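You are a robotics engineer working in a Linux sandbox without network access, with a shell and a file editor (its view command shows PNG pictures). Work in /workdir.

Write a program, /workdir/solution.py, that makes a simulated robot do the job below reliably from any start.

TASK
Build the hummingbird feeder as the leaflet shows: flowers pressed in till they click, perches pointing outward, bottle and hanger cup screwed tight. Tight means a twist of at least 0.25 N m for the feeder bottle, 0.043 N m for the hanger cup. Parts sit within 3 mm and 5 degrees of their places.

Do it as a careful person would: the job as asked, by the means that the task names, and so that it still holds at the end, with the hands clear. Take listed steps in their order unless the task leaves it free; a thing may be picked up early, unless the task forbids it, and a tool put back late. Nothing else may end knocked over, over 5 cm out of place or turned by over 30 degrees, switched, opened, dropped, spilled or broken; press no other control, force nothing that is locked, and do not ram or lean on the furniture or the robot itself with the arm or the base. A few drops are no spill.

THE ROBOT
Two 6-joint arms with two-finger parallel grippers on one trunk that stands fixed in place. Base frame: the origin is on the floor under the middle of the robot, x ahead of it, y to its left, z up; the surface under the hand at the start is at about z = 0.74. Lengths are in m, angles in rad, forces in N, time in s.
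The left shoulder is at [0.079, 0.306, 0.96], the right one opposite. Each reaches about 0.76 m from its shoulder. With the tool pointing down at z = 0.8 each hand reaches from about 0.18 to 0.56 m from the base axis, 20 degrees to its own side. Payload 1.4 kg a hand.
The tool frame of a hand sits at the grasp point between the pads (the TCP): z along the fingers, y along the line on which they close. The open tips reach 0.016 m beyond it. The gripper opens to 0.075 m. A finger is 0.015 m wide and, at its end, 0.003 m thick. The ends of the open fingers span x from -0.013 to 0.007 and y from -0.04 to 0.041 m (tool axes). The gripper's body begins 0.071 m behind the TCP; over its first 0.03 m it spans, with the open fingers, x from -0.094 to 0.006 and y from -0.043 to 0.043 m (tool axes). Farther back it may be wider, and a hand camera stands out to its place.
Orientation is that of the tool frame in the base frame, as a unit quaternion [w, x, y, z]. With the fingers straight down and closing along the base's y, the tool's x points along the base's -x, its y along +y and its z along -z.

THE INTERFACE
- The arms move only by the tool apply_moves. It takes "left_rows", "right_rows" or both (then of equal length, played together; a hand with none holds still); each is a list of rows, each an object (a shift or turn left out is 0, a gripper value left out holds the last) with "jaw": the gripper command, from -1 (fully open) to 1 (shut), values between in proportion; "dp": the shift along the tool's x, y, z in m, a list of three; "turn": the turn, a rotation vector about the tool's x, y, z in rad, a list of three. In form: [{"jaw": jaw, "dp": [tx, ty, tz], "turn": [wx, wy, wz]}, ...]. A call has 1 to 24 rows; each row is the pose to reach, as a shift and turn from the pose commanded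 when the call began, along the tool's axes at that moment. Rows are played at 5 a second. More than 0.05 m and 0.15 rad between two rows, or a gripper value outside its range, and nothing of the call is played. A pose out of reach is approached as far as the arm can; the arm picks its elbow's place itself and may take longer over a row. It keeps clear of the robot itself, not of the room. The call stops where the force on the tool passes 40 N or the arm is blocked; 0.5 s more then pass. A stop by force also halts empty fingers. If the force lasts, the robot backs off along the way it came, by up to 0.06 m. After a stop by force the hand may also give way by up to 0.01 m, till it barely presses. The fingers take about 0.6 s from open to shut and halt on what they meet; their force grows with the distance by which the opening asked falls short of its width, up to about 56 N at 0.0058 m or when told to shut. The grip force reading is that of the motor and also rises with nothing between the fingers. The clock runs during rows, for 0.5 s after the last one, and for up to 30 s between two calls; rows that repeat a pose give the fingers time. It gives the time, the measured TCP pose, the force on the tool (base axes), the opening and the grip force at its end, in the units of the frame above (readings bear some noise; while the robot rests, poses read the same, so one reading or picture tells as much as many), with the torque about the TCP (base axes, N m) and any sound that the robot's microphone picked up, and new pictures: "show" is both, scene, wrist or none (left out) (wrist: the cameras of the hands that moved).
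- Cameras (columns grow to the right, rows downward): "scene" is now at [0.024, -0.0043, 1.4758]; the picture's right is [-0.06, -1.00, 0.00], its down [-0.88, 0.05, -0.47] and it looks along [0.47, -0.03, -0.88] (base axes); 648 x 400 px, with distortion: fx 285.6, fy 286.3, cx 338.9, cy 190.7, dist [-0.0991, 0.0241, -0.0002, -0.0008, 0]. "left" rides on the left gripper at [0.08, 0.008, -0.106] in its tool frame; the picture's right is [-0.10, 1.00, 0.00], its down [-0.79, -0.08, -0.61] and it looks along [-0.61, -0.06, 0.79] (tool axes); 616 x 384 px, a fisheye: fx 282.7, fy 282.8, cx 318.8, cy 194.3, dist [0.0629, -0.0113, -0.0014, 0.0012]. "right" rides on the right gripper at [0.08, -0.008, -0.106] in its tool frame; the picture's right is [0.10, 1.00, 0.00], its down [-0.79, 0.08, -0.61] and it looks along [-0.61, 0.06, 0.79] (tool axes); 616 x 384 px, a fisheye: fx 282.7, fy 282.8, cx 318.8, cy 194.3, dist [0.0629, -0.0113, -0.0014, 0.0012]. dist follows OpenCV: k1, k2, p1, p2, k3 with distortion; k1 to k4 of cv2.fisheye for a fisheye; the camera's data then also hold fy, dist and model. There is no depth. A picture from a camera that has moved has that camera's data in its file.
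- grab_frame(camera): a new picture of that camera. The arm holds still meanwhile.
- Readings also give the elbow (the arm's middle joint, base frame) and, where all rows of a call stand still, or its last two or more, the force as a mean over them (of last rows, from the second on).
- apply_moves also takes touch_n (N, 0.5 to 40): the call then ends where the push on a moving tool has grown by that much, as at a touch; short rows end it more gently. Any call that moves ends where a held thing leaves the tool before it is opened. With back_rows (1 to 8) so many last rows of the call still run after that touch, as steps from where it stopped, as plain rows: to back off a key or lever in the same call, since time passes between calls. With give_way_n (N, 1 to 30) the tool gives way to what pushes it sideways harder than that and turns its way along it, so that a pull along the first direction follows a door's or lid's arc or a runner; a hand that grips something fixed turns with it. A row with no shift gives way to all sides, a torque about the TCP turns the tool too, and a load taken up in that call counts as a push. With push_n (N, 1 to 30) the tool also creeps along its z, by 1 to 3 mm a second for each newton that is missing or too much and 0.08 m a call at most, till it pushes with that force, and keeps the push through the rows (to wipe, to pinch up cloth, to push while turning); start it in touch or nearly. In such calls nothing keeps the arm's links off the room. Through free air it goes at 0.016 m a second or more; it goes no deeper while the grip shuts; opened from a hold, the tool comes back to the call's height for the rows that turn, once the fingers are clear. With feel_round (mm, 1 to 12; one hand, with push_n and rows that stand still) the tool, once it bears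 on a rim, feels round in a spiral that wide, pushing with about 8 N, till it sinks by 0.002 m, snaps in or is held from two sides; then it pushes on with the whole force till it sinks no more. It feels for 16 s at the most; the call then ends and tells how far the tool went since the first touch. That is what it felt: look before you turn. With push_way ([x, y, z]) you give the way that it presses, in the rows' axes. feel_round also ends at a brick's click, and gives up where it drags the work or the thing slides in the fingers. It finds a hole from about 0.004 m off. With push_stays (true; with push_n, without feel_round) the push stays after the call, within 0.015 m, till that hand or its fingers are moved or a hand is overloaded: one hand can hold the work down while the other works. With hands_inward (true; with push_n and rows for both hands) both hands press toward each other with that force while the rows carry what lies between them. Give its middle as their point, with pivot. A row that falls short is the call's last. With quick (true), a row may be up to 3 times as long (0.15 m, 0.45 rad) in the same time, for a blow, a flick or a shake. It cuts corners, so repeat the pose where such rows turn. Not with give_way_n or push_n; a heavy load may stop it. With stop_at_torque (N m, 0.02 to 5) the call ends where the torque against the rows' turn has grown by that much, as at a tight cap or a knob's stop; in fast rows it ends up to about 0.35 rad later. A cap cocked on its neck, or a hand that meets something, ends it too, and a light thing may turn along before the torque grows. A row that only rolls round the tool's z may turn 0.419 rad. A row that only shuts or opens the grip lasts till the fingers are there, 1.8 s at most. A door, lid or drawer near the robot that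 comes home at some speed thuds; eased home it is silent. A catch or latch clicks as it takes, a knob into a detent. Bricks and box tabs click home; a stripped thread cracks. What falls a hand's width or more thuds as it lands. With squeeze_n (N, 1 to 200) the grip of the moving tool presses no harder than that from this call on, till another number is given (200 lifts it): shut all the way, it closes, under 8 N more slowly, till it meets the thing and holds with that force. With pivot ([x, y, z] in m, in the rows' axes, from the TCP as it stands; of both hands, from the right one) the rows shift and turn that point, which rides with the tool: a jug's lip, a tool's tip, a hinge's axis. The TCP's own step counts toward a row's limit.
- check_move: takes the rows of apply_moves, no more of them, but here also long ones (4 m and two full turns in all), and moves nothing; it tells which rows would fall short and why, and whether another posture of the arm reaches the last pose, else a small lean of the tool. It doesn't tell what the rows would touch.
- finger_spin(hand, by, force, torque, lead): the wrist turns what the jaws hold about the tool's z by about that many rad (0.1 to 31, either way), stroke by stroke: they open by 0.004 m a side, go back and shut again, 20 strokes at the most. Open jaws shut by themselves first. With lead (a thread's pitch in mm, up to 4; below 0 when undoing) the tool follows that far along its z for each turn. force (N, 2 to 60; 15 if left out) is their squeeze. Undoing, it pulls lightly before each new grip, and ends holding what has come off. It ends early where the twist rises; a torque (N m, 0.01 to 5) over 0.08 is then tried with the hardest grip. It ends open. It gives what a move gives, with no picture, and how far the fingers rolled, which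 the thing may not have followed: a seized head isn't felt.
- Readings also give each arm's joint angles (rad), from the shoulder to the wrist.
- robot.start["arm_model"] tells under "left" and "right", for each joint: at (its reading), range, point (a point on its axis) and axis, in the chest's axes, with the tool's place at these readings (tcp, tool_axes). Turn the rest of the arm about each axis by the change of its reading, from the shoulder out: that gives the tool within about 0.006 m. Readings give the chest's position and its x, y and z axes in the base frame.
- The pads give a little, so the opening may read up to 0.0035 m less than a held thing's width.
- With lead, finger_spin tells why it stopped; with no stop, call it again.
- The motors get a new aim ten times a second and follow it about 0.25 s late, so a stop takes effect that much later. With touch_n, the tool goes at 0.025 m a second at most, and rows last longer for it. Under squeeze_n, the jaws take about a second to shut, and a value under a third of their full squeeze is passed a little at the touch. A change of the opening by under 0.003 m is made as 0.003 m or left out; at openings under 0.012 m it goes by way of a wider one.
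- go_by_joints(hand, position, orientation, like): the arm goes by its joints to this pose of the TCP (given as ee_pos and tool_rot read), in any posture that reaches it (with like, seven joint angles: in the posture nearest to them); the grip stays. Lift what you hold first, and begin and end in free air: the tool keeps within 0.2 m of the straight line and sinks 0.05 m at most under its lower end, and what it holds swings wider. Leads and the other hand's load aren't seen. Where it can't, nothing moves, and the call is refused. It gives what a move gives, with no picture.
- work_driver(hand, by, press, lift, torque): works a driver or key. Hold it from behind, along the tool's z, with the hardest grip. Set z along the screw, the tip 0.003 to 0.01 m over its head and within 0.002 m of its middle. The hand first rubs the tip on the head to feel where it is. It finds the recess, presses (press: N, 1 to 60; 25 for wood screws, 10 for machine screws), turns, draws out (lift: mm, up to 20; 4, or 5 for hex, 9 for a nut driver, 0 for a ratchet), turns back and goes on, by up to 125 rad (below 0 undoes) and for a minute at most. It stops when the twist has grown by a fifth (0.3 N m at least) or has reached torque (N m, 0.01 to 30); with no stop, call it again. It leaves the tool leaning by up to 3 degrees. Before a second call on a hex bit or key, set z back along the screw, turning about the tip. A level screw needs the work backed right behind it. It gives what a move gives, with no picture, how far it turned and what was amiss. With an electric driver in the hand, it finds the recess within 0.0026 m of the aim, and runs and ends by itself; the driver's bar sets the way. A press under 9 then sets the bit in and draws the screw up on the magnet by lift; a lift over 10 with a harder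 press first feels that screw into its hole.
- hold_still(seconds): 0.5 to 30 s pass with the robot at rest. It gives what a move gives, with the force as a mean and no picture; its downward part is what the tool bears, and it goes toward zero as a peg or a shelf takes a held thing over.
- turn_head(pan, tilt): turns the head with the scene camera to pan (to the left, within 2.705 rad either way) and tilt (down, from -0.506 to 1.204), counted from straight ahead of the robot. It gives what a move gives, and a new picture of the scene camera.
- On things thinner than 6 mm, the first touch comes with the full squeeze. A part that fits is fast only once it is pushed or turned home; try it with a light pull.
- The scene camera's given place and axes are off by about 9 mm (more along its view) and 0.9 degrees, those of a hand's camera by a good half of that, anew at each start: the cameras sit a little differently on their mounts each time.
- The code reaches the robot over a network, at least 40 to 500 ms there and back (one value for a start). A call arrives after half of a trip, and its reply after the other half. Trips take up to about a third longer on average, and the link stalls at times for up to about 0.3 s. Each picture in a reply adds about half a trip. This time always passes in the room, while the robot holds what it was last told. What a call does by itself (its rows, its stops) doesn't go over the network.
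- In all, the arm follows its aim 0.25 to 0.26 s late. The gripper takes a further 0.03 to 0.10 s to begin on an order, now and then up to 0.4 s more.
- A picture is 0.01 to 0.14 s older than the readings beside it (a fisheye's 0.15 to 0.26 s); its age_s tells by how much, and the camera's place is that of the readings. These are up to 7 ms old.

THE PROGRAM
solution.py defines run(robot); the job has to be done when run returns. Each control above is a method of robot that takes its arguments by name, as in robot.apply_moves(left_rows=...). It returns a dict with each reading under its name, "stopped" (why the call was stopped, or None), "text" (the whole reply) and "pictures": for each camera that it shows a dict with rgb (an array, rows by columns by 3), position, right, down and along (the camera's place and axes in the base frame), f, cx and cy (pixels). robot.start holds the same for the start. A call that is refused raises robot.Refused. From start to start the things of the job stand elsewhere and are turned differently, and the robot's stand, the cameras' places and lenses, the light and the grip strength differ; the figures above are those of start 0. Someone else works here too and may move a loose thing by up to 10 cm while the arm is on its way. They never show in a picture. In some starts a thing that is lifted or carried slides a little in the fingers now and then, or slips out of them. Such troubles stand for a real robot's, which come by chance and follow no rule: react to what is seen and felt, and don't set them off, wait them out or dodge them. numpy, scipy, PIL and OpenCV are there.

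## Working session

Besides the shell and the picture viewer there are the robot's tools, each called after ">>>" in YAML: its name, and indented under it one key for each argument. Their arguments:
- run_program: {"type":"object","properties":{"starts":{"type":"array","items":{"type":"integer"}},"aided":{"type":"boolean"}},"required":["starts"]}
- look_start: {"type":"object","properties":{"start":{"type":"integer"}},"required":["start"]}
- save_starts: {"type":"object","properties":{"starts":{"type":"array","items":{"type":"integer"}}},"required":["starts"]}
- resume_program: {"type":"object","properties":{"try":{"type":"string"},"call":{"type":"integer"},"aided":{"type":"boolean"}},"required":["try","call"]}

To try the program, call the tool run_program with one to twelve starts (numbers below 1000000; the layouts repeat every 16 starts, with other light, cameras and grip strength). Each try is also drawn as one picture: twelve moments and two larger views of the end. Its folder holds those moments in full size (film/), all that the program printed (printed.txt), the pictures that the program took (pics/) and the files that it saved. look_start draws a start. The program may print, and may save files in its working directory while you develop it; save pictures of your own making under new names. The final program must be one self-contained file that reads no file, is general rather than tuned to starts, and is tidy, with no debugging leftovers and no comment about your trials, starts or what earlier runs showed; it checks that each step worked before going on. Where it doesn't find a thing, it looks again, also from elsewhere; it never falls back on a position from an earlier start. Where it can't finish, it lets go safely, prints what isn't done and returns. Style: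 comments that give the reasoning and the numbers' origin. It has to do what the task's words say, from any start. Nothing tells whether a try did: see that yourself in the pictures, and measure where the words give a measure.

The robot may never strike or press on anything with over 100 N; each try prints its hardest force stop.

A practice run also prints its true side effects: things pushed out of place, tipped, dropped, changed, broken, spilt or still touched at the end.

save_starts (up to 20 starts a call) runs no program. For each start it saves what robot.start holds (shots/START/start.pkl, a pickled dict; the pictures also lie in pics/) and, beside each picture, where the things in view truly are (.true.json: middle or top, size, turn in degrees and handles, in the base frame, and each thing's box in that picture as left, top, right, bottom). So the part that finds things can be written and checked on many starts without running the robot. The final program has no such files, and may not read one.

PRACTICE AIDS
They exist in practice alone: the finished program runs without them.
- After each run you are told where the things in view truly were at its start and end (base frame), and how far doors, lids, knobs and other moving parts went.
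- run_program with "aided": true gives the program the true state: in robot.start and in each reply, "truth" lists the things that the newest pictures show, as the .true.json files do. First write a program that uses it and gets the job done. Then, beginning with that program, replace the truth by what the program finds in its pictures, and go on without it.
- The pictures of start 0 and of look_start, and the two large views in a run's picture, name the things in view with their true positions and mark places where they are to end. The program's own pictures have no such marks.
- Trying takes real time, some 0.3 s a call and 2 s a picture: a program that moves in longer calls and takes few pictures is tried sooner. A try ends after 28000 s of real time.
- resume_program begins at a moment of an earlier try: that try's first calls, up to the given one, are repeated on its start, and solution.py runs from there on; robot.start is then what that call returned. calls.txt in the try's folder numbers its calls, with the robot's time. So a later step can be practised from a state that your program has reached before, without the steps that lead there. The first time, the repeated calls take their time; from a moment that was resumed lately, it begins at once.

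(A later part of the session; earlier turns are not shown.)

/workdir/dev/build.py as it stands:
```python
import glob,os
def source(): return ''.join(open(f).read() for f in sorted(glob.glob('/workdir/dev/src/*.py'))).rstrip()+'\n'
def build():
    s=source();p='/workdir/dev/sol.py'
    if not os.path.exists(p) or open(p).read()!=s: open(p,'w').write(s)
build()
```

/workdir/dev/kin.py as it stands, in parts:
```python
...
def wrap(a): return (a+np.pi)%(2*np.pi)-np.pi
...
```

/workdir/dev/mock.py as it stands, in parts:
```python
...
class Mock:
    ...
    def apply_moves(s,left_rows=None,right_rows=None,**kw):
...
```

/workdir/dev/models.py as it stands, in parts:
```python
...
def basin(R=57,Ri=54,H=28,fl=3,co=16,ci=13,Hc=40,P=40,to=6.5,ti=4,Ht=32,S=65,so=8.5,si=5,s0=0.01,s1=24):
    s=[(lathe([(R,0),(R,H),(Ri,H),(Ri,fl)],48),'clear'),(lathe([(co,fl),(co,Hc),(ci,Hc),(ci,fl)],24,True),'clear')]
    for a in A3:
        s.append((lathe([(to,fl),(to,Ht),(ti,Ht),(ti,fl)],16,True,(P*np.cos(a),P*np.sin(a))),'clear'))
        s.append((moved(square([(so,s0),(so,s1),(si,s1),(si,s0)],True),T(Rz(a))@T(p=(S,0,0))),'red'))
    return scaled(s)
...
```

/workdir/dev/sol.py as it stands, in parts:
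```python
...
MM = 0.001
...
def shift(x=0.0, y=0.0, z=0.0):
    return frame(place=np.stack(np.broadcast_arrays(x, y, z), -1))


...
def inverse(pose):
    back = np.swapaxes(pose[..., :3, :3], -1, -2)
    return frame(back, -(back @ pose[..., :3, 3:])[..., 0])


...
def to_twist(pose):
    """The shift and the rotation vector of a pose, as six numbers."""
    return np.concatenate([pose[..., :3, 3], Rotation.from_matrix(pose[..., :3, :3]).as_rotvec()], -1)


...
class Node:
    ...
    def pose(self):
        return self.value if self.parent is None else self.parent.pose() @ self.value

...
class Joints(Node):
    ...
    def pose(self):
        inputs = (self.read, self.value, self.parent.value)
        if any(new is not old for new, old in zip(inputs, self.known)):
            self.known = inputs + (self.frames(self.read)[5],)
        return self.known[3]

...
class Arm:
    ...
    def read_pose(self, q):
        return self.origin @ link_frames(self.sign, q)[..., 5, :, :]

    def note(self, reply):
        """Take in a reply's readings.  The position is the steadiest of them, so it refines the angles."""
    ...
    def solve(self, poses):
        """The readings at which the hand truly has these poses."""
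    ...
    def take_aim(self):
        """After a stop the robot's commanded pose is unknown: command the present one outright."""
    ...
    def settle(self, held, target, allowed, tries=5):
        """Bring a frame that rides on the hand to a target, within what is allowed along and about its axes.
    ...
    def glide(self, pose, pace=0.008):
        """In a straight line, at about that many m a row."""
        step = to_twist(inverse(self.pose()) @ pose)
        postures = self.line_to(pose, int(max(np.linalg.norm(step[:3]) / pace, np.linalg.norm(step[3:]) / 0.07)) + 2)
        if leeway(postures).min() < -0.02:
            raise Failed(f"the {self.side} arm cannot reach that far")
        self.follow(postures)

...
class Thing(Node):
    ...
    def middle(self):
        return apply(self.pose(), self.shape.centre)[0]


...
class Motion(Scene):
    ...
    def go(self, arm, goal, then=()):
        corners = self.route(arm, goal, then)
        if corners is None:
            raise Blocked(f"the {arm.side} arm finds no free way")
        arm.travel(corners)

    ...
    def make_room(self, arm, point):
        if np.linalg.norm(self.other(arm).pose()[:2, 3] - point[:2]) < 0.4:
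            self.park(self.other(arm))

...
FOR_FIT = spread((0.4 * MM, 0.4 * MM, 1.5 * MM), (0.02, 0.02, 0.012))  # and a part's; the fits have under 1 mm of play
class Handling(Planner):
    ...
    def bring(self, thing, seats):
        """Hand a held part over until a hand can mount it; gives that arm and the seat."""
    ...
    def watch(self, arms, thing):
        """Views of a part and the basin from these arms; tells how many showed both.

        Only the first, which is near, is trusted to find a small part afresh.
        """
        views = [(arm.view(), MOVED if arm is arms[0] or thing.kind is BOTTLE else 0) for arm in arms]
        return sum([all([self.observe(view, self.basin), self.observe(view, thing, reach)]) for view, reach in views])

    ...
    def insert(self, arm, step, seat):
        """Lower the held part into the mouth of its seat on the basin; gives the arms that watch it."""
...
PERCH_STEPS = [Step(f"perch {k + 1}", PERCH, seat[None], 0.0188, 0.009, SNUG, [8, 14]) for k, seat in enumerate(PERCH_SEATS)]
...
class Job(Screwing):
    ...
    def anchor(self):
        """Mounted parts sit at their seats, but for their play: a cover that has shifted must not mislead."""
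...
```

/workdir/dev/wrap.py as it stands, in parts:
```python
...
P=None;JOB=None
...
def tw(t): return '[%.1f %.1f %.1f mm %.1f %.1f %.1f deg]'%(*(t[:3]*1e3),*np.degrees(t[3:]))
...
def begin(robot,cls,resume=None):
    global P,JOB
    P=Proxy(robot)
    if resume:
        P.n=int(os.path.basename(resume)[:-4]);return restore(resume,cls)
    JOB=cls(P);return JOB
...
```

```bash
cd /workdir/dev; cat wrap.py; cat ed.py; cat lg.sh; ls /workdir/runs | tail -20; ls /workdir/runs/037_start48/ck /workdir/runs/037_start49/ck /workdir/runs/037_start51/ck; nproc; free -g; df -h /workdir | tail -1
```

```text
"""dev wrapper: logging, overlays, checkpoints"""
import sys,os,time,pickle,traceback,importlib
sys.path.insert(0,'/workdir/dev')
import build, numpy as np, cv2
import sol
from sol import *
np.set_printoptions(precision=3,suppress=True,linewidth=200)
LOG=open('log.txt','a')
TIM=open('times.txt','a')
def log(*a): print(*a,file=LOG,flush=True)
class Proxy:
    def __init__(s,r): s.r=r;s.n=0;s.start=r.start;s.Refused=r.Refused;s.last=r.start;s.t=0
    def __getattr__(s,k):
        f=getattr(s.r,k)
        def g(**kw):
            s.n+=1;t0=time.time();ts=s.t
            try: r=f(**kw)
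            except s.r.Refused as e:
                log(f'[{s.n}] REFUSED',k,e);raise
            if 'time_s' in r: s.t=r['time_s'];s.last=r
            print(s.n,k,len(kw.get('left_rows',kw.get('right_rows',()))),'%.2f %.2f %.1f'%(s.t-ts,time.time()-t0,t0),'/'.join(reversed([fr.name for fr in traceback.extract_stack() if fr.filename.endswith('sol.py')])),file=TIM,flush=True)
            extra=[l for l in r.get('text','').split('\n') if l and not l.startswith(('time_s','left_','right_','stops so far','chest','head pan','left joints','right joints'))]
            if k!='grab_frame' and not (k=='check_move' and 'short' not in r['text']) and (extra or r.get('stopped')): log(f'[{s.n}] {k}:',' | '.join(extra)[:400])
            return r
        return g
P=None;JOB=None
def overlay(view,bodies_own,others,z=None,size=330):
    U=[view.project(view.outline(sh,p,others+bodies_own)[0]) for sh,p in bodies_own]
    U=np.vstack(U)
    if len(U)<3: U=np.array([[0,0],[600,380.]])
    c=(U.min(0)+U.max(0))/2;h=max(np.ptp(U,axis=0).max()/2+14,25);z=size/2/h
    M=np.array([[z,0,size/2-z*c[0]],[0,z,size/2-z*c[1]]])
    im=cv2.warpAffine(np.clip(view.image*1.25,0,255).astype(np.uint8)[:,:,::-1],M,(size,size),flags=cv2.INTER_CUBIC)
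    for p in (U@M[:,:2].T+M[:,2]).round().astype(int): cv2.circle(im,tuple(p.tolist()),0,(255,255,0),2 if z>2.5 else 1)
    return im
def save(name,im,text=''):
    os.makedirs('ov',exist_ok=True);cv2.putText(im,f'{name} {text}',(3,12),0,.42,(255,255,255),1);cv2.imwrite(f'ov/{name}.jpg',im)
def nm(t): return t.kind.name.split()[-1 if t.kind is CUP else 0]+(str(JOB.things.index(t)) if t.kind in(FLOWER,PERCH) else 'B' if t.kind.colour==BOARD else '')
def ps(M): return '(%.1f %.1f %.1f | yaw %.1f tilt %.1f)'%(*(M[:3,3]*1e3-[0,0,740]),np.degrees(np.arctan2(M[1,0],M[0,0])),np.degrees(np.arccos(np.clip(M[2,2],-1,1))))
def tw(t): return '[%.1f %.1f %.1f mm %.1f %.1f %.1f deg]'%(*(t[:3]*1e3),*np.degrees(t[3:]))
FITS=[]
_fi=Fit.__init__
def fi(s,*a): _fi(s,*a);FITS.append(s)
Fit.__init__=fi
def cam(view): return 'S' if view.camera is JOB.head else 'L' if view.camera is JOB.left.camera else 'R'
_ob=Scene.observe
def ob(s,view,thing,reach=0.13):
    FITS.clear();before=inverse(view.camera.pose())@thing.pose();v0=thing.value;t=time.time()
    ok=_ob(s,view,thing,reach)
    after=inverse(view.camera.pose())@thing.pose();d=to_twist(inverse(before)@after)
    sup=' '.join('%.2f'%f.support for f in FITS)
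    log(f'[{P.n}] obs {cam(view)} {nm(thing)} {"ok" if ok else "NO"} sup {sup} n {FITS[0].count[1]:.0f} rel {tw(d)} own {np.linalg.norm(v0[:3,3]-thing.value[:3,3])*1e3:.1f} {time.time()-t:.1f}s')
    if reach or not ok:
        fam=s.family(thing);save(f'{P.n:04d}{cam(view)}_{nm(thing)}',overlay(view,[(m.shape,m.pose()) for m in fam],s.bodies(fam)),('ok ' if ok else 'NO ')+'%.2f'%max(f.support for f in FITS))
    return ok
Scene.observe=ob
_sf=Scene.see_fingers
def sf(s,arm,view):
    FITS.clear();b=arm.camera.value;ok=_sf(s,arm,view)
    log(f'[{P.n}] fingers {cam(view)} sup {max(f.support for f in FITS):.2f} cam {tw(to_twist(inverse(b)@arm.camera.value))}')
    save(f'{P.n:04d}{cam(view)}_fingers',overlay(view,[(fingers_shape(arm.width),arm.pose())],[]));return ok
Scene.see_fingers=sf
J=[]
_ju=Scene.judge
def ju(s,*a):
    r=_ju(s,*a);J.append(r[0]);return r
Scene.judge=ju
_id=Scene.identify
def idn(s,views,place,things):
    J.clear();t=time.time();th=_id(s,views,place,things)
    log(f'[{P.n}] IDENT at {place[:2]} ->',nm(th)+ps(th.pose()) if th else None,np.round(sorted(J)[::-1][:6],2),f'{time.time()-t:.1f}s')
    for k,v in enumerate(views):
        if th: save(f'{P.n:04d}id{k}_{nm(th)}',overlay(v,[(th.shape,th.pose())],s.bodies([th])),'%.2f'%max(J))
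        else: save(f'{P.n:04d}id{k}_none',overlay(v,[(things[0].shape,shift(*place))],[]),'%.2f'%max(J))
    return th
Scene.identify=idn
REC=open('rec.pkl','ab')
_up=Scene.update
def up(s,view,nodes,fit):
    if view.camera is not s.head:
        arm=s.left if view.camera is s.left.camera else s.right;own=adjoint(fit.measured[0]);H=own.T@fit.terms[0][0]@own
        pickle.dump(dict(n=P.n,side=arm.side,q=arm.q,aim=arm.aim,play=arm.joints.play,width=arm.width,thing=nm(nodes[0]) if isinstance(nodes[0],Thing) else 'fingers',
            rel=inverse(view.pose)@fit.pose,H=H,sup=fit.support,world=fit.pose,mount=arm.camera.value,parent=nodes[0].parent is not None),REC);REC.flush()
    _up(s,view,nodes,fit)
Scene.update=up
_F=Failed.__init__
def finit(s,*a):
    _F(s,*a);log(f'[{P.n if P else 0}] FAILED',*a)
    if JOB is not None and isinstance(P,Proxy): os.makedirs('ck',exist_ok=True);dump()
def dump(): Pk(open(f'ck/{P.n}.pkl','wb')).dump({k:v for k,v in JOB.__dict__.items() if k not in('calibrate','choices')})
Failed.__init__=finit
class Pk(pickle.Pickler):
    def persistent_id(s,o):
        if isinstance(o,Proxy): return 'robot'
        return IDS.get(id(o))
class Un(pickle.Unpickler):
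    def persistent_load(s,k): return P if k=='robot' else OBJ[k]
OBJ={k:v for k,v in vars(sol).items() if isinstance(v,Kind) or k.startswith('SLACK')}
OBJ.update({f'B{i}':b for i,b in enumerate(BOARDS)});OBJ.update({k+'.shape':v.shape for k,v in list(OBJ.items()) if isinstance(v,Kind)})
IDS={id(v):k for k,v in OBJ.items()}
def checkpoint(tag):
    os.makedirs('ck',exist_ok=True);dump();log(f'[{P.n}] CHECKPOINT {tag} t={P.t:.0f} cpu={time.process_time():.0f}')
def restore(path,cls):
    global JOB
    JOB=cls.__new__(cls);JOB.__dict__.update(Un(open(path,'rb')).load())
    for t in JOB.things: t.failed=[f for f in getattr(t,'failed',[]) if isinstance(f,Pick)]
    for a in JOB.arms:
        if not hasattr(a,'lags'): a.lags=np.array([-FRICTION,FRICTION])
        if not hasattr(a,"force"): a.force=np.zeros(3);a.twist=0.
        if not hasattr(a,"grip"): a.grip=None
    if not hasattr(JOB,'doubted'): JOB.doubted=set()
    for t in JOB.things: t.turned=getattr(t,'turned',0.)
    return JOB
def begin(robot,cls,resume=None):
    global P,JOB
    P=Proxy(robot)
    if resume:
        P.n=int(os.path.basename(resume)[:-4]);return restore(resume,cls)
    JOB=cls(P);return JOB
def state():
    for t in JOB.things:
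        if t.known: log('  ',nm(t),ps(t.pose()),'mid',t.middle())
        else: log('  ',nm(t),'unknown')

_se=Arm.settle
def se(s,held,target,allowed,tries=5):
    n=P.n;m0=to_twist(inverse(s.pose()@held)@target);ok=_se(s,held,target,allowed,tries)
    log(f'[{P.n}] settle {s.side[0]} {"ok" if ok else "NO"} {P.n-n} {tw(m0)} -> {tw(to_twist(inverse(s.pose()@held)@target))}');return ok
Arm.settle=se
def traced(cls,name,before=None,after=None):
    f=getattr(cls,name)
    def g(s,*a,**k):
        if before: log(f'[{P.n}] >{name}',before(s,*a,**k))
        r=f(s,*a,**k)
        if after: log(f'[{P.n}] <{name}',after(s,r,*a,**k))
        return r
    setattr(cls,name,g)
def gr(t,k):
    g=t.kind.grips;return f'k{k} w{g.widths[k]*1e3:.0f} at {g.poses[k][:3,3]*1e3} z {g.poses[k][:3,2]}'
traced(Handling,'grasp',lambda s,p:f'{p.arm.side} {nm(p.thing)} {ps(p.thing.pose())} {gr(p.thing,p.index)} open {p.opening*1e3:.0f} tilt {np.degrees(np.arccos(-(p.thing.pose()@p.grip)[2,2])):.0f} c {p.cost:.1f}')
traced(Handling,'take',None,lambda s,r,p:(checkpoint('held0'),f'width {p.arm.width*1e3:.1f} grip off {tw(to_twist(p.thing.value@p.grip))}')[1])
traced(Handling,'hand_over',lambda s,a,k,p:f'{a.side} {gr(a.held,k)} at {ps(a.read_pose(p))}',lambda s,r,a,k,p:f'width {s.other(a).width*1e3:.1f} grip off {tw(to_twist(s.other(a).held.value@s.other(a).held.kind.grips.poses[k]))}')
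traced(Handling,'insert',lambda s,a,step,seat:f'{a.side} seat {seat[:3,3]*1e3} basin {ps(s.basin.pose())}')
traced(Handling,'watch',None,lambda s,r,arms,t:f'{r}/{len(arms)} in base {ps(shift(z=.74)@inverse(s.basin.pose())@t.pose())} sd {tw(np.sqrt(np.abs(np.diag(s.doubt(t,s.basin)))))} F {arms and arms[0].force[2]}')
traced(Arm,'press',None,lambda s,r,p,f:f'{f} z {s.pose()[2,3]*1e3-740:.1f} F {P.last[s.side+"_force"]} w {s.width*1e3:.1f}')
FR=open('fr.pkl','ab')
_pl=Arm.play
def pl(s,aims,**o):
    q0,a0=s.q,s.aim
    try: _pl(s,aims,**o)
    finally: pickle.dump(dict(n=P.n,side=s.side,q0=q0,a0=a0,aims=np.array(aims),q=s.q,held=s.held and s.held.kind.name,F=P.last[s.side+'_force'],M=P.last[s.side+'_moment']),FR);FR.flush()
Arm.play=pl
traced(Handling,'lay_down',lambda s,a:f'{a.side} {nm(a.held)}')
traced(Job,'mount',None,lambda s,r,st:checkpoint('mounted '+list(s.done)[-1]))
traced(Job,'fetch',None,lambda s,r,st:checkpoint('held '+nm(r.held)))
traced(Sliding,'plan_slide',None,lambda s,r,reach,ap:f'{ps(s.basin.pose())} unease {s.unease(s.basin.pose()[None],reach,ap)[0]:.1f} edge {s.edge:.3f} '+(f'-> {ps(r[1][-1])} {s.unease(r[1][-1:],reach,ap)[0]:.1f}' if r else 'none'))

traced(Arm,'take_aim',lambda s:f'{s.side} lag {((s.aim-s.q-s.lead(0))*1e3).round(0)} F {s.force}')
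traced(Arm,'load',None,lambda s,r:f'{r}')
traced(Screwing,'sweep',None,lambda s,r,a,h:f'{np.degrees(r)} at {h*1e3:.1f}')
traced(Screwing,'turn_down',None,lambda s,r,a,ang,push:f'{np.degrees(ang):.0f} -> {np.degrees(r):.1f} push {push:.0f} z {s.height_of(a)*1e3:.1f} F {a.force} Mz {a.twist} w {a.width*1e3:.1f}')
traced(Screwing,'screw',lambda s,a,t,st:(checkpoint('screw '+nm(t)),f'{a.side} basin {ps(s.basin.pose())}')[1],lambda s,r,a,t,st:f'{r} turned {np.degrees(t.turned):.0f}')
traced(Job,'work_through',lambda s,st,*a:(checkpoint('stage '+st[0].name),'')[1])
traced(Planner,'plan',None,lambda s,r,*a:'' if r else 'NONE')
_ip=Job.in_place
def ip(s,t,st):
    a,h,g=s.off_seat(t,st);log(f'[{P.n}] in_place {st.name} aside {a*1e3:.1f} height {h*1e3:.1f} angle {np.degrees(g):.1f}');return _ip(s,t,st)
Job.in_place=ip
def full(robot,ck=None,first=None):
    t0=time.time();job=begin(robot,Job,ck)
    try:
        try:
            if first: first(job)
            if ck: job.calibrate=lambda:None
            job.build()
        except Failed as m: print('Giving up',m)
        job.__dict__.pop('calibrate',None)
        job.stand_clear()
    except Exception:
        log(traceback.format_exc());print('EXC')
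    state();print('undone',[s.name for s in STEPS if s.name not in job.done],f'real {time.time()-t0:.0f} cpu {time.process_time():.0f}')
def sub(p,a,b):
    p=p if '/' in p else '/workdir/dev/'+p if p.endswith('.py') else __import__('glob').glob(f'/workdir/dev/src/{p}*')[0]
    s=open(p).read();assert s.count(a)==1,(p,s.count(a),a);open(p,'w').write(s.replace(a,b))
def between(p,a,b,new):
    p=p if '/' in p else __import__('glob').glob(f'/workdir/dev/src/{p}*')[0]
    s=open(p).read();i=s.index(a);j=s.index(b,i+1) if b else len(s);open(p,'w').write(s[:i]+new+s[j:])
#!/bin/bash
# lg.sh RUN [level]: brief log
f=$(ls -d /workdir/runs/$1* | head -1)/log.txt
if [ "$2" = v ]; then P="XXX"; elif [ "$2" = m ]; then P="settle . ok|obs . .* ok|<fetch|<mount|^   |<plan $|>work"
elif [ "$2" = s ]; then grep -E "FAILED|IDENT.*None|take_aim|NONE|<screw|in_place|REFUSED|apply_moves: [^h]|Error|CHECKPOINT mounted|plan_slide.*->|lay_down|<load" $f | cut -c1-${W:-150}; exit
else P="settle |obs . .* ok|<fetch|<mount|^   |<watch|<press|fingers [LR] sup|CHECKPOINT held|^  File|IDENT.*B\(|sup 0.00 n 0|<turn_down|<sweep|<plan $|>work"; fi
grep -v -E "$P" $f | cut -c1-${W:-175}
028_start11
029_start11
030_start11
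031_start11
032_start11
033_start11
034_start11
035_start32
036_start33
036_start34
037_start48
037_start49
037_start50
037_start51
037_start52
037_start54
038_start48
039_start48
040_start48
041_start48
/workdir/runs/037_start48/ck:
190.pkl
197.pkl
238.pkl
263.pkl
279.pkl
342.pkl
345.pkl
348.pkl
353.pkl
379.pkl
393.pkl
416.pkl
445.pkl
50.pkl
601.pkl
636.pkl
667.pkl
683.pkl
715.pkl
752.pkl
754.pkl
777.pkl
800.pkl
839.pkl
861.pkl
871.pkl
896.pkl
961.pkl
965.pkl
966.pkl
967.pkl
968.pkl
969.pkl

/workdir/runs/037_start49/ck:
161.pkl
195.pkl
213.pkl
273.pkl
290.pkl
377.pkl
392.pkl
46.pkl
464.pkl
500.pkl
549.pkl
564.pkl
598.pkl
613.pkl
694.pkl
715.pkl
809.pkl
906.pkl
916.pkl
927.pkl
930.pkl
931.pkl
932.pkl
933.pkl
934.pkl
935.pkl
936.pkl
937.pkl

/workdir/runs/037_start51/ck:
169.pkl
197.pkl
212.pkl
243.pkl
257.pkl
290.pkl
307.pkl
383.pkl
416.pkl
46.pkl
513.pkl
525.pkl
614.pkl
621.pkl
642.pkl
654.pkl
657.pkl
658.pkl
659.pkl
660.pkl
661.pkl
662.pkl
663.pkl
2
               total        used        free      shared  buff/cache   available
Mem:               3           0           3           0           0           3
Swap:              0           0           0
/dev/vda        252G  3.0G   79G   4% /
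```

```bash
cd /workdir/dev; ./lg.sh 037_start49 s | cut -c1-200 | head -120
```

```text
[136] IDENT at [0.23  0.376] -> None [0.25 0.25 0.24 0.23 0.23 0.21] 1.1s
[139] IDENT at [0.23  0.376] -> None [0.32 0.27 0.27 0.21 0.21 0.16] 0.6s
[195] in_place cover aside 0.4 height 0.7 angle 0.4
[195] CHECKPOINT mounted cover t=321 cpu=50
[273] CHECKPOINT mounted flower 3 t=416 cpu=59
[377] CHECKPOINT mounted flower 2 t=542 cpu=74
[464] CHECKPOINT mounted flower 1 t=655 cpu=89
[471] <plan_slide (458.6 -9.5 0.2 | yaw 1.1 tilt 0.1) unease 13.1 edge 0.252 -> (358.6 50.5 0.2 | yaw 1.1 tilt 0.1) 0.0
[549] in_place perch 3 aside 2.1 height 0.4 angle 2.1
[549] CHECKPOINT mounted perch 3 t=778 cpu=95
[598] in_place perch 2 aside 0.7 height -0.3 angle 0.7
[598] CHECKPOINT mounted perch 2 t=842 cpu=99
[694] in_place perch 1 aside 0.5 height 1.0 angle 0.8
[694] CHECKPOINT mounted perch 1 t=984 cpu=107
[732] >take_aim right lag [ -5. -10. -16.  22. -11. -12.] F [-0.2 -0.4 -0.4]
[775] <load 2.3
[902] <screw True turned 928
[906] CHECKPOINT mounted bottle t=1308 cpu=130
[916] FAILED the right camera does not find the hanger cup
[927] <plan NONE
[927] FAILED there is no way to take and mount a hanger cup
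[930] <plan NONE
[930] FAILED there is no way to take and mount a hanger cup
[931] <plan NONE
[931] FAILED there is no way to take and mount a hanger cup
[932] <plan NONE
[932] FAILED there is no way to take and mount a hanger cup
[933] <plan NONE
[933] FAILED there is no way to take and mount a hanger cup
[934] <plan NONE
[934] FAILED there is no way to take and mount a hanger cup
[935] <plan NONE
[935] FAILED there is no way to take and mount a hanger cup
[936] <plan NONE
[936] FAILED there is no way to take and mount a hanger cup
[937] <plan NONE
[937] FAILED there is no way to take and mount a hanger cup
```

```bash
cd /workdir/runs; for r in 037_start48 037_start49 037_start51; do echo == $r; grep -E ">insert|settle|<watch|<press|CHECKPOINT (mounted|held [a-z])|FAILED" $r/log.txt | awk '/>insert/{p=1} p{print} /mounted|FAILED/{p=0}' | sed -e 's/sd \[.*\] F/F/' -e 's/ in base//' -e 's/ deg//g' -e 's/ mm /|/g' | cut -c1-130 > /workdir/tmp/ins_$r.txt; done; sed -n 12,110p /workdir/tmp/ins_037_start49.txt
```

```text
== 037_start48
== 037_start49
== 037_start51
[190] <watch 1/1 (0.0 0.2 28.2 | yaw -120.0 tilt 0.5) F 0.0
[191] <press [-0. -0. -6.] z 49.5 F [-1.2, 0.7, 4.0] w 45.1
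[195] <watch 1/1 (-0.1 0.4 26.7 | yaw -120.2 tilt 0.3) F -0.3
[195] CHECKPOINT mounted cover t=321 cpu=50
[213] >insert left seat [-20.    -34.641  19.5  ] basin (458.2 -11.7 0.4 | yaw 1.9 tilt 0.0)
[218] <watch 1/1 (-17.1 -34.2 38.6 | yaw 119.8 tilt 0.7) F 0.2
[219] settle l ok 1 [1.0 2.7 -3.4|0.1 -0.7 0.2] -> [-0.2 0.1 -0.1|-0.1 -0.2 0.3]
[220] <watch 1/1 (-19.6 -34.2 35.3 | yaw 119.8 tilt 0.3) F 0.1
[223] settle l NO 3 [-0.2 0.5 -2.1|0.1 -0.2 0.2] -> [2.9 1.5 -3.1|0.1 -0.6 0.1]
[224] settle l ok 1 [2.9 1.5 -5.1|0.1 -0.6 0.1] -> [0.1 0.2 -0.2|-0.1 -0.1 -0.0]
[227] settle l ok 3 [0.1 0.2 -2.2|-0.1 -0.1 -0.0] -> [0.3 0.3 -1.4|-0.2 -0.1 0.1]
[230] settle l NO 3 [0.3 0.3 -3.4|-0.2 -0.1 0.1] -> [-0.2 0.2 -1.6|-0.2 0.1 -0.0]
[233] settle l NO 3 [-0.3 0.2 -3.6|-0.2 0.1 -0.0] -> [0.9 0.7 -3.7|-0.1 -0.0 -0.0]
[234] <watch 1/1 (-19.1 -34.6 28.8 | yaw 120.1 tilt 0.1) F 4.3
[240] <watch 2/2 (-20.2 -34.1 39.4 | yaw 120.1 tilt 0.6) F -0.4
[243] <watch 2/2 (-19.7 -33.8 37.5 | yaw 120.1 tilt 0.2) F 0.0
[248] settle l NO 5 [-0.6 0.7 -2.3|0.0 0.2 -0.1] -> [2.7 0.9 -2.6|0.3 -0.4 0.1]
[250] <watch 2/2 (-18.3 -37.6 37.2 | yaw 120.1 tilt 0.6) F -0.6
[253] settle l ok 3 [3.4 -0.0 -4.0|0.4 -0.5 -0.1] -> [-0.0 0.1 0.6|0.4 0.3 0.0]
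[253] settle l ok 0 [-0.1 0.1 -1.4|0.4 0.3 0.0] -> [-0.1 0.1 -1.4|0.4 0.3 0.0]
[256] settle l NO 3 [-0.1 0.1 -3.4|0.4 0.3 0.0] -> [-0.5 -0.7 -2.5|-0.1 0.6 -0.1]
[259] settle l ok 3 [-0.5 -0.7 -4.5|-0.1 0.6 -0.1] -> [0.3 -0.0 -1.1|-0.1 0.4 -0.0]
[260] settle l ok 1 [0.3 -0.0 -3.1|-0.1 0.4 -0.0] -> [-0.1 -0.2 -1.0|-0.1 0.4 -0.0]
[261] settle l ok 1 [-0.1 -0.2 -3.0|-0.1 0.4 -0.0] -> [0.2 -0.3 -1.4|-0.1 0.4 -0.0]
[264] settle l NO 3 [0.1 -0.3 -3.4|-0.1 0.4 -0.0] -> [1.1 -0.0 -3.4|-0.1 0.2 0.4]
[266] <watch 2/2 (-19.7 -36.0 24.3 | yaw 119.6 tilt 0.3) F 0.5
[267] <press [-0. -0. -8.] z 49.2 F [-0.8, 0.2, 3.6] w 24.0
[268] <press [ -0.  -0. -13.] z 46.6 F [-0.5, 0.4, 12.4] w 24.0
[273] <watch 2/2 (-20.4 -34.7 20.2 | yaw 121.7 tilt 2.6) F -1.3
[273] CHECKPOINT mounted flower 3 t=416 cpu=59
[290] >insert right seat [-20.     34.641  19.5  ] basin (458.1 -9.2 2.0 | yaw 0.3 tilt 0.1)
[296] <watch 1/1 (-22.0 36.9 36.3 | yaw 0.4 tilt 0.6) F -0.3
[297] settle r ok 1 [2.0 -2.3 -1.1|-0.5 0.3 -0.4] -> [0.0 0.1 -0.5|0.1 0.7 -0.0]
[298] <watch 1/1 (-20.6 34.7 35.7 | yaw -0.2 tilt 0.4) F 0.7
[301] settle r NO 3 [0.6 -0.0 -2.5|-0.0 0.4 0.2] -> [-0.2 -0.5 0.2|-0.0 0.5 -0.1]
[302] settle r ok 1 [-0.2 -0.5 -1.8|-0.0 0.5 -0.1] -> [0.0 -0.3 -0.9|-0.1 0.3 -0.1]
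[303] settle r ok 1 [0.0 -0.3 -2.9|-0.1 0.3 -0.1] -> [-0.0 -0.2 -0.5|0.0 0.3 -0.1]
[306] settle r NO 3 [-0.1 -0.2 -2.5|0.0 0.3 -0.1] -> [0.1 -0.6 -2.4|-0.0 0.2 -0.1]
[309] settle r NO 3 [0.1 -0.6 -4.4|-0.0 0.2 -0.1] -> [-0.3 -0.5 -4.4|-0.1 0.2 -0.2]
[310] <watch 1/1 (-19.9 35.1 30.0 | yaw 0.2 tilt 0.4) F 3.1
[316] <watch 2/2 (-20.9 34.5 40.3 | yaw 0.3 tilt 0.4) F -1.2
[319] <watch 2/2 (-19.8 34.1 40.1 | yaw 0.2 tilt 0.5) F -0.4
[321] settle r ok 2 [-0.2 0.5 -4.9|-0.4 -0.1 -0.2] -> [-0.4 -0.2 1.2|-0.6 -0.2 -0.1]
[323] <watch 2/2 (-19.5 34.7 34.0 | yaw 0.1 tilt 0.7) F 0.5
[326] settle r ok 3 [-0.5 -0.1 -0.8|-0.7 -0.2 -0.1] -> [-0.0 0.4 0.5|-0.6 -0.4 0.1]
[329] settle r ok 3 [-0.0 0.4 -1.5|-0.6 -0.4 0.1] -> [-0.2 0.2 0.7|-0.1 -0.2 0.0]
[329] settle r ok 0 [-0.2 0.2 -1.3|-0.1 -0.2 0.0] -> [-0.2 0.2 -1.3|-0.1 -0.2 0.0]
[332] settle r NO 3 [-0.2 0.2 -3.3|-0.1 -0.2 0.0] -> [-0.7 -0.3 -2.8|-0.2 0.1 -0.1]
[335] settle r NO 3 [-0.7 -0.4 -4.8|-0.2 0.1 -0.1] -> [-0.9 -0.3 -4.7|-0.2 0.1 0.0]
[337] <watch 2/2 (-19.3 35.1 30.2 | yaw 0.0 tilt 0.3) F 4.4
[342] <watch 2/2 (-20.3 34.5 37.8 | yaw 0.0 tilt 0.4) F 0.0
[345] <watch 2/2 (-19.6 34.0 38.5 | yaw -0.1 tilt 0.2) F 0.2
[350] settle r NO 5 [-0.3 -0.3 -3.3|-0.2 0.0 0.1] -> [1.0 0.1 -1.4|-0.3 -0.2 -0.2]
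[352] <watch 2/2 (-20.6 33.3 36.3 | yaw 0.2 tilt 0.8) F -0.5
[355] settle r ok 3 [0.7 0.3 -3.1|-0.8 -0.1 -0.2] -> [-0.3 -0.3 -0.8|-0.6 0.2 0.2]
[358] settle r NO 3 [-0.3 -0.3 -2.8|-0.6 0.2 0.2] -> [0.5 0.4 -0.3|-0.4 0.1 0.0]
[360] settle r ok 2 [0.5 0.4 -2.3|-0.4 0.1 0.0] -> [-0.1 0.2 -0.2|-0.3 0.1 0.1]
[363] settle r NO 3 [-0.1 0.2 -2.2|-0.3 0.1 0.1] -> [-0.4 -0.2 -0.8|-0.3 0.2 -0.0]
[365] settle r ok 2 [-0.4 -0.2 -2.8|-0.3 0.2 -0.0] -> [0.0 0.4 1.4|-0.0 0.1 -0.0]
[365] settle r ok 0 [0.0 0.4 -0.6|-0.0 0.1 -0.0] -> [0.0 0.4 -0.6|-0.0 0.1 -0.0]
[368] settle r NO 3 [0.0 0.4 -2.6|-0.0 0.1 -0.0] -> [-0.6 -0.2 0.3|-0.1 0.2 0.0]
[370] <watch 2/2 (-19.3 34.0 21.3 | yaw -0.1 tilt 0.2) F 0.8
[371] <press [-0. -0. -8.] z 50.2 F [1.1, -0.4, 6.0] w 24.0
[372] <press [ -0.  -0. -13.] z 48.8 F [-0.5, -1.3, 12.3] w 24.0
[377] <watch 2/2 (-19.9 35.0 19.9 | yaw -0.7 tilt 2.9) F -0.4
[377] CHECKPOINT mounted flower 2 t=542 cpu=74
[392] >insert left seat [40.   0.  19.5] basin (457.7 -6.1 0.8 | yaw 0.9 tilt 0.1)
[398] <watch 1/1 (40.6 2.8 32.1 | yaw 120.2 tilt 0.4) F -0.4
[403] settle l NO 5 [-2.1 1.9 3.1|-0.3 0.3 -0.2] -> [3.3 1.5 -4.4|0.0 -0.4 0.1]
[404] <watch 0/1 (42.5 -1.7 38.8 | yaw 119.9 tilt 0.4) F -0.7
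[407] settle l NO 3 [2.8 1.3 -5.6|-0.0 -0.4 0.1] -> [2.1 1.5 -2.3|0.1 -0.2 -0.0]
[410] settle l NO 3 [2.1 1.5 -4.3|0.1 -0.2 -0.0] -> [0.9 0.3 1.7|-0.1 -0.1 0.1]
[413] settle l NO 3 [0.9 0.3 -0.3|-0.1 -0.1 0.1] -> [-1.4 -0.2 1.6|-0.1 0.3 -0.0]
[416] settle l NO 3 [-1.4 -0.2 -0.4|-0.1 0.3 -0.0] -> [1.5 1.4 -4.6|0.2 -0.3 -0.0]
[417] <watch 0/1 (42.9 -1.5 31.4 | yaw 119.7 tilt 0.2) F -0.9
[423] <watch 1/2 (44.0 -2.7 49.1 | yaw 119.6 tilt 0.9) F -0.5
[426] <watch 0/2 (38.4 1.1 32.0 | yaw 120.0 tilt 0.4) F -0.2
[430] <watch 1/2 (38.5 1.0 32.1 | yaw 119.8 tilt 0.4) F -0.2
[433] <watch 1/2 (41.0 -0.5 38.1 | yaw 119.9 tilt 0.1) F 0.4
[435] settle l ok 2 [1.0 -0.3 -2.9|-0.0 -0.1 0.1] -> [-0.4 0.1 -0.8|-0.1 0.3 -0.0]
[437] <watch 0/2 (39.4 1.6 35.8 | yaw 120.1 tilt 0.4) F -1.4
[440] settle l NO 3 [-1.6 -0.8 -2.6|-0.0 0.4 -0.1] -> [0.4 -0.9 -0.8|-0.2 0.0 0.0]
[443] settle l NO 3 [0.4 -1.0 -2.8|-0.2 0.0 0.0] -> [-0.5 -0.5 0.0|-0.1 0.2 -0.0]
[446] settle l NO 3 [-0.5 -0.5 -2.0|-0.1 0.2 -0.0] -> [0.6 -0.1 -2.0|-0.0 0.1 0.1]
[449] settle l NO 3 [0.6 -0.1 -4.0|-0.0 0.1 0.1] -> [-0.3 -0.8 2.0|-0.1 0.1 0.1]
[452] settle l NO 3 [-0.3 -0.8 0.0|-0.1 0.1 0.1] -> [-0.6 -0.8 -0.1|0.1 -0.1 0.1]
[455] settle l ok 3 [-0.6 -0.8 -2.1|0.1 -0.1 0.1] -> [0.1 -0.2 -0.2|0.2 -0.3 0.0]
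[456] settle l ok 1 [0.2 -0.2 -2.2|0.2 -0.3 0.0] -> [0.3 -0.1 -1.3|0.2 -0.3 0.0]
[458] <watch 0/2 (38.2 0.3 22.7 | yaw 120.3 tilt 0.3) F 0.5
[459] <press [-0. -0. -8.] z 46.0 F [0.6, -1.4, 5.7] w 23.7
[464] <watch 2/2 (39.8 -0.1 19.5 | yaw 120.3 tilt 2.4) F -0.2
[464] CHECKPOINT mounted flower 1 t=655 cpu=89
[500] >insert right seat [-32.5   -56.292   3.4  ] basin (360.2 53.0 0.9 | yaw 1.0 tilt 0.1)
[509] <watch 1/1 (-31.9 -55.6 28.6 | yaw -120.1 tilt 0.3) F 0.1
[512] settle r ok 3 [0.9 -0.2 -3.4|-0.2 -0.2 0.1] -> [0.2 0.2 -0.7|-0.2 0.1 0.2]
[513] <watch 1/1 (-32.7 -56.7 25.8 | yaw -120.3 tilt 0.4) F -0.2
[516] settle r NO 3 [-0.4 -0.0 -2.6|-0.2 0.4 0.3] -> [-0.7 0.4 -0.1|-0.1 0.4 -0.1]
[518] settle r ok 2 [-0.7 0.4 -2.1|-0.1 0.4 -0.1] -> [0.3 -0.1 -1.0|-0.1 0.3 -0.1]
[521] settle r NO 3 [0.3 -0.1 -3.0|-0.1 0.3 -0.1] -> [-1.3 0.8 -1.0|0.1 0.7 -0.1]
```

```bash
cd /workdir; cat > solution.py <<'EOF'
import sys; sys.path.insert(0,'/workdir/dev')
from wrap import *
import wrap
def run(robot):
    job=begin(robot,Job,'/workdir/runs/037_start49/ck/500.pkl');P=wrap.P
    steps=PERCH_STEPS
    thing=(job.left.held or job.right.held)
    arm,seat=job.bring(thing,np.concatenate([s.seats for s in steps]))
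    step=min(steps,key=lambda s:np.linalg.norm(s.seats[0,:3,3]-seat[:3,3]));mouth=step.mouth
    job.anchor()
    at=lambda h,a=np.eye(4): job.basin.pose()@seat@a@shift(z=h)
    rel=lambda: tw(to_twist(inverse(at(0))@thing.pose()))
    job.make_room(arm,job.basin.middle())
    job.go(arm,arm.solve((at(mouth+0.018)@inverse(thing.value))[None])[0])
    job.watch([arm],thing)
    for k,(r,push,fr) in enumerate([(0,8,4),(2,8,4),(3,8,4),(2,5,4),(3,5,6),(1.5,12,3),(4,8,6)]):
        a=shift(r*MM*np.cos(2.4*k),r*MM*np.sin(2.4*k))
        arm.glide(at(mouth+0.005,a)@inverse(thing.value),0.005)
        job.watch([arm],thing)
        arm.settle(thing.value,at(mouth+0.002,a),FOR_FIT*1.5,3)
        b0=job.basin.pose();print('try',k,r,push,fr,'from',rel());t0=P.t
        way=arm.read_pose(arm.aim)[:3,:3].T@(arm.read_pose(arm.q)@inverse(arm.pose()))[:3,:3]@-Z
        rep=P.apply_moves(**{arm.side+'_rows':[{}]*2},push_n=push,feel_round=fr,push_way=way.tolist())
        arm.note(rep);print('  ',[l for l in rep['text'].split('\n') if l and not l.startswith(('time_s','left_','right_','chest','head'))],rep['stopped'],'F',arm.force,'dt %.1f'%(P.t-t0))
        print('   read',rel())
        job.watch([arm],thing);print('   seen',rel(),'basin',tw(to_twist(inverse(b0)@job.basin.pose())))
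        arm.take_aim();print('   aimed',rel(),arm.force)
        arm.glide(shift(z=mouth+0.01-(inverse(at(0))@thing.pose())[2,3])@arm.pose(),0.005)
        job.watch([arm],thing)
EOF
```

```text
(no output)
```

>>> resume_program:
  try: "037_start49"
  call: 500

```text
start 49: the program ran to its end; ended at 912 s after 70 calls; force stops 0; side effects: hb perch1 is still touched; picture: runs/042_start49/film.png
truly, at the start (base frame, m): feeder basin middle [0.469, -0.022, 0.76], turned 91.0 degrees; feeder cover middle [0.338, 0.165, 0.749], turned 26.0 degrees; feeder perch middle [0.54, -0.304, 0.754], turned -51.0 degrees; feeder perch middle [0.364, -0.39, 0.747], turned 105.0 degrees; feeder perch middle [0.495, -0.446, 0.754], turned -161.0 degrees; feeder flower middle [0.485, 0.329, 0.752], turned 28.0 degrees; feeder flower middle [0.302, 0.035, 0.752], turned -11.0 degrees; feeder flower middle [0.458, 0.178, 0.752], turned 105.0 degrees; feeder bottle middle [0.495, -0.15, 0.768], turned -173.0 degrees; hanger cup middle [0.391, -0.426, 0.767], turned 53.0 degrees; bottle rack middle [0.358, -0.231, 0.755], turned -103.0 degrees; perch board middle [0.505, -0.33, 0.755], turned -90.0 degrees; flower board middle [0.512, 0.223, 0.752], turned -101.0 degrees; water filter leaflet middle [0.681, -0.29, 0.873], turned 90.0 degrees; feeder leaflet middle [0.688, 0.159, 0.873], turned -90.0 degrees
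truly, at the end (base frame, m): feeder basin middle [0.376, 0.052, 0.76], turned 93.0 degrees; feeder cover middle [0.368, 0.052, 0.775], turned -147.0 degrees; feeder perch middle [0.54, -0.304, 0.754], turned -51.0 degrees; feeder perch middle [0.336, -0.019, 0.791], turned -118.0 degrees; feeder perch middle [0.495, -0.446, 0.754], turned -161.0 degrees; feeder flower middle [0.408, 0.053, 0.772], turned -27.0 degrees; feeder flower middle [0.346, 0.085, 0.772], turned -148.0 degrees; feeder flower middle [0.349, 0.016, 0.772], turned 95.0 degrees; feeder bottle middle [0.495, -0.15, 0.768], turned -173.0 degrees; hanger cup middle [0.386, -0.444, 0.767], turned 58.0 degrees; bottle rack middle [0.358, -0.231, 0.755], turned -103.0 degrees; flower board middle [0.512, 0.223, 0.752], turned -101.0 degrees; perch board middle [0.505, -0.33, 0.755], turned -90.0 degrees; feeder leaflet middle [0.688, 0.159, 0.873], turned -90.0 degrees; water filter leaflet middle [0.681, -0.29, 0.873], turned 90.0 degrees
m 0.1 -0.3 -0.0 deg]
   ["right joints allow a turn about the tool's z of: [2.269, -1.92]", 'the right tool went since the first touch: [-0.0004, 0.0003, -0.0001]'] None F [-1.4 -1.4  7.5] dt 17.8
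   read [-4.9 3.0 16.6 mm 0.9 1.1 -0.8 deg]
   seen [-4.5 2.7 16.9 mm 1.0 1.1 -0.8 deg] basin [0.1 0.0 -0.0 mm -0.0 -0.0 0.0 deg]
   aimed [-4.8 3.3 17.5 mm 1.2 1.2 -0.8 deg] [0.1 0.3 1.5]
try 2 3 8 4 from [0.2 -2.6 20.7 mm -0.1 -0.0 -0.1 deg]
   ["right joints allow a turn about the tool's z of: [2.269, -1.92]", 'the right tool went since the first touch: [-0.0006, 0.0003, -0.0006]'] None F [-1.2 -0.2  8.3] dt 17.6
   read [-2.8 -1.6 16.0 mm 1.3 5.2 0.0 deg]
   seen [-3.2 -2.2 17.3 mm 1.2 5.5 -0.0 deg] basin [0.1 -0.1 -0.3 mm -0.0 -0.0 0.0 deg]
   aimed [-4.2 -1.7 18.4 mm 1.3 5.7 -0.1 deg] [-1.2 -0.3  1.5]
try 3 2 5 4 from [1.6 1.1 21.2 mm -0.3 -0.2 0.0 deg]
   ["right joints allow a turn about the tool's z of: [2.269, -1.92]", 'the right tool went since the first touch: [-0.0001, 0.0002, -0.0001]'] None F [-0.9 -1.7  6.3] dt 19.2
   read [-1.8 1.3 -1.3 mm -0.1 0.9 -0.0 deg]
   seen [-1.3 0.4 -1.4 mm -0.2 1.0 -0.3 deg] basin [0.1 0.0 0.0 mm -0.0 -0.0 0.1 deg]
   aimed [-1.5 0.6 -0.9 mm -0.1 1.1 -0.4 deg] [-0.3 -0.6  0.6]
try 4 3 5 6 from [-3.0 -0.8 20.9 mm -0.1 -0.2 -0.1 deg]
   ["right joints allow a turn about the tool's z of: [2.269, -1.92]", 'the right tool went since the first touch: [0.0017, 0.0043, -0.0004]'] None F [ 0.  -0.9  5.5] dt 17.5
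   read [-11.7 0.3 16.2 mm 2.9 3.3 -0.3 deg]
   seen [-4.5 -1.4 17.3 mm 3.2 3.3 -2.3 deg] basin [3.3 6.4 -0.9 mm 0.1 0.1 2.0 deg]
   aimed [-5.2 -0.5 17.9 mm 3.4 3.4 -2.5 deg] [ 0.  -0.5  0.2]
try 5 1.5 12 3 from [0.9 -0.5 21.0 mm -0.0 -0.2 0.0 deg]
   ["right joints allow a turn about the tool's z of: [2.443, -1.745]", 'the right tool went since the first touch: [0.0, 0.0, -0.0003]'] None F [-0.2 -1.1  8.4] dt 18.9
   read [-1.5 0.3 -0.8 mm 0.4 1.5 -0.7 deg]
   seen [-1.0 0.0 -1.2 mm 0.4 1.6 -0.4 deg] basin [0.2 0.1 0.1 mm -0.0 0.0 -0.1 deg]
   aimed [-1.5 0.4 -0.7 mm 0.5 1.7 -0.4 deg] [ 0.  -0.3  2.9]
try 6 4 8 6 from [-0.5 3.5 20.4 mm -0.2 -0.2 0.0 deg]
   ["right joints allow a turn about the tool's z of: [2.443, -1.745]", 'the right tool went since the first touch: [0.0004, 0.0018, 0.0002]'] None F [-2.  -3.2  8.4] dt 17.7
   read [-4.4 6.0 16.4 mm 0.9 -0.5 -0.8 deg]
   seen [-4.4 4.9 16.8 mm 0.9 -0.5 -0.7 deg] basin [0.2 -0.2 -0.0 mm -0.0 -0.0 -0.0 deg]
   aimed [-4.7 5.0 17.5 mm 0.9 -0.4 -0.7 deg] [0.5 1.1 0.6]
```

```bash
cd /workdir/runs/042_start49; head -8 printed.txt | cut -c1-220; cat /workdir/solution.py | head -5
```

```text
try 0 0 8 4 from [0.8 -0.2 21.5 mm -0.2 -0.6 0.0 deg]
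   ["right joints allow a turn about the tool's z of: [2.269, -1.92]", 'the right tool went since the first touch: [-0.0001, 0.0004, -0.0003]'] None F [-2.4 -1.6  8.5] dt 19.2
   read [-2.7 1.1 -2.2 mm 0.7 1.8 0.5 deg]
   seen [-0.9 1.0 -1.2 mm 1.6 -0.2 -0.2 deg] basin [0.1 -0.3 0.0 mm -0.0 -0.0 0.1 deg]
   aimed [-1.5 1.2 -0.5 mm 1.6 -0.1 -0.4 deg] [ 0.2 -0.3  1.8]
try 1 2 8 4 from [-1.1 1.5 21.1 mm 0.1 -0.3 -0.0 deg]
   ["right joints allow a turn about the tool's z of: [2.269, -1.92]", 'the right tool went since the first touch: [-0.0004, 0.0003, -0.0001]'] None F [-1.4 -1.4  7.5] dt 17.8
   read [-4.9 3.0 16.6 mm 0.9 1.1 -0.8 deg]
import sys; sys.path.insert(0,'/workdir/dev')
from wrap import *
import wrap
def run(robot):
    job=begin(robot,Job,'/workdir/runs/037_start49/ck/500.pkl');P=wrap.P
```

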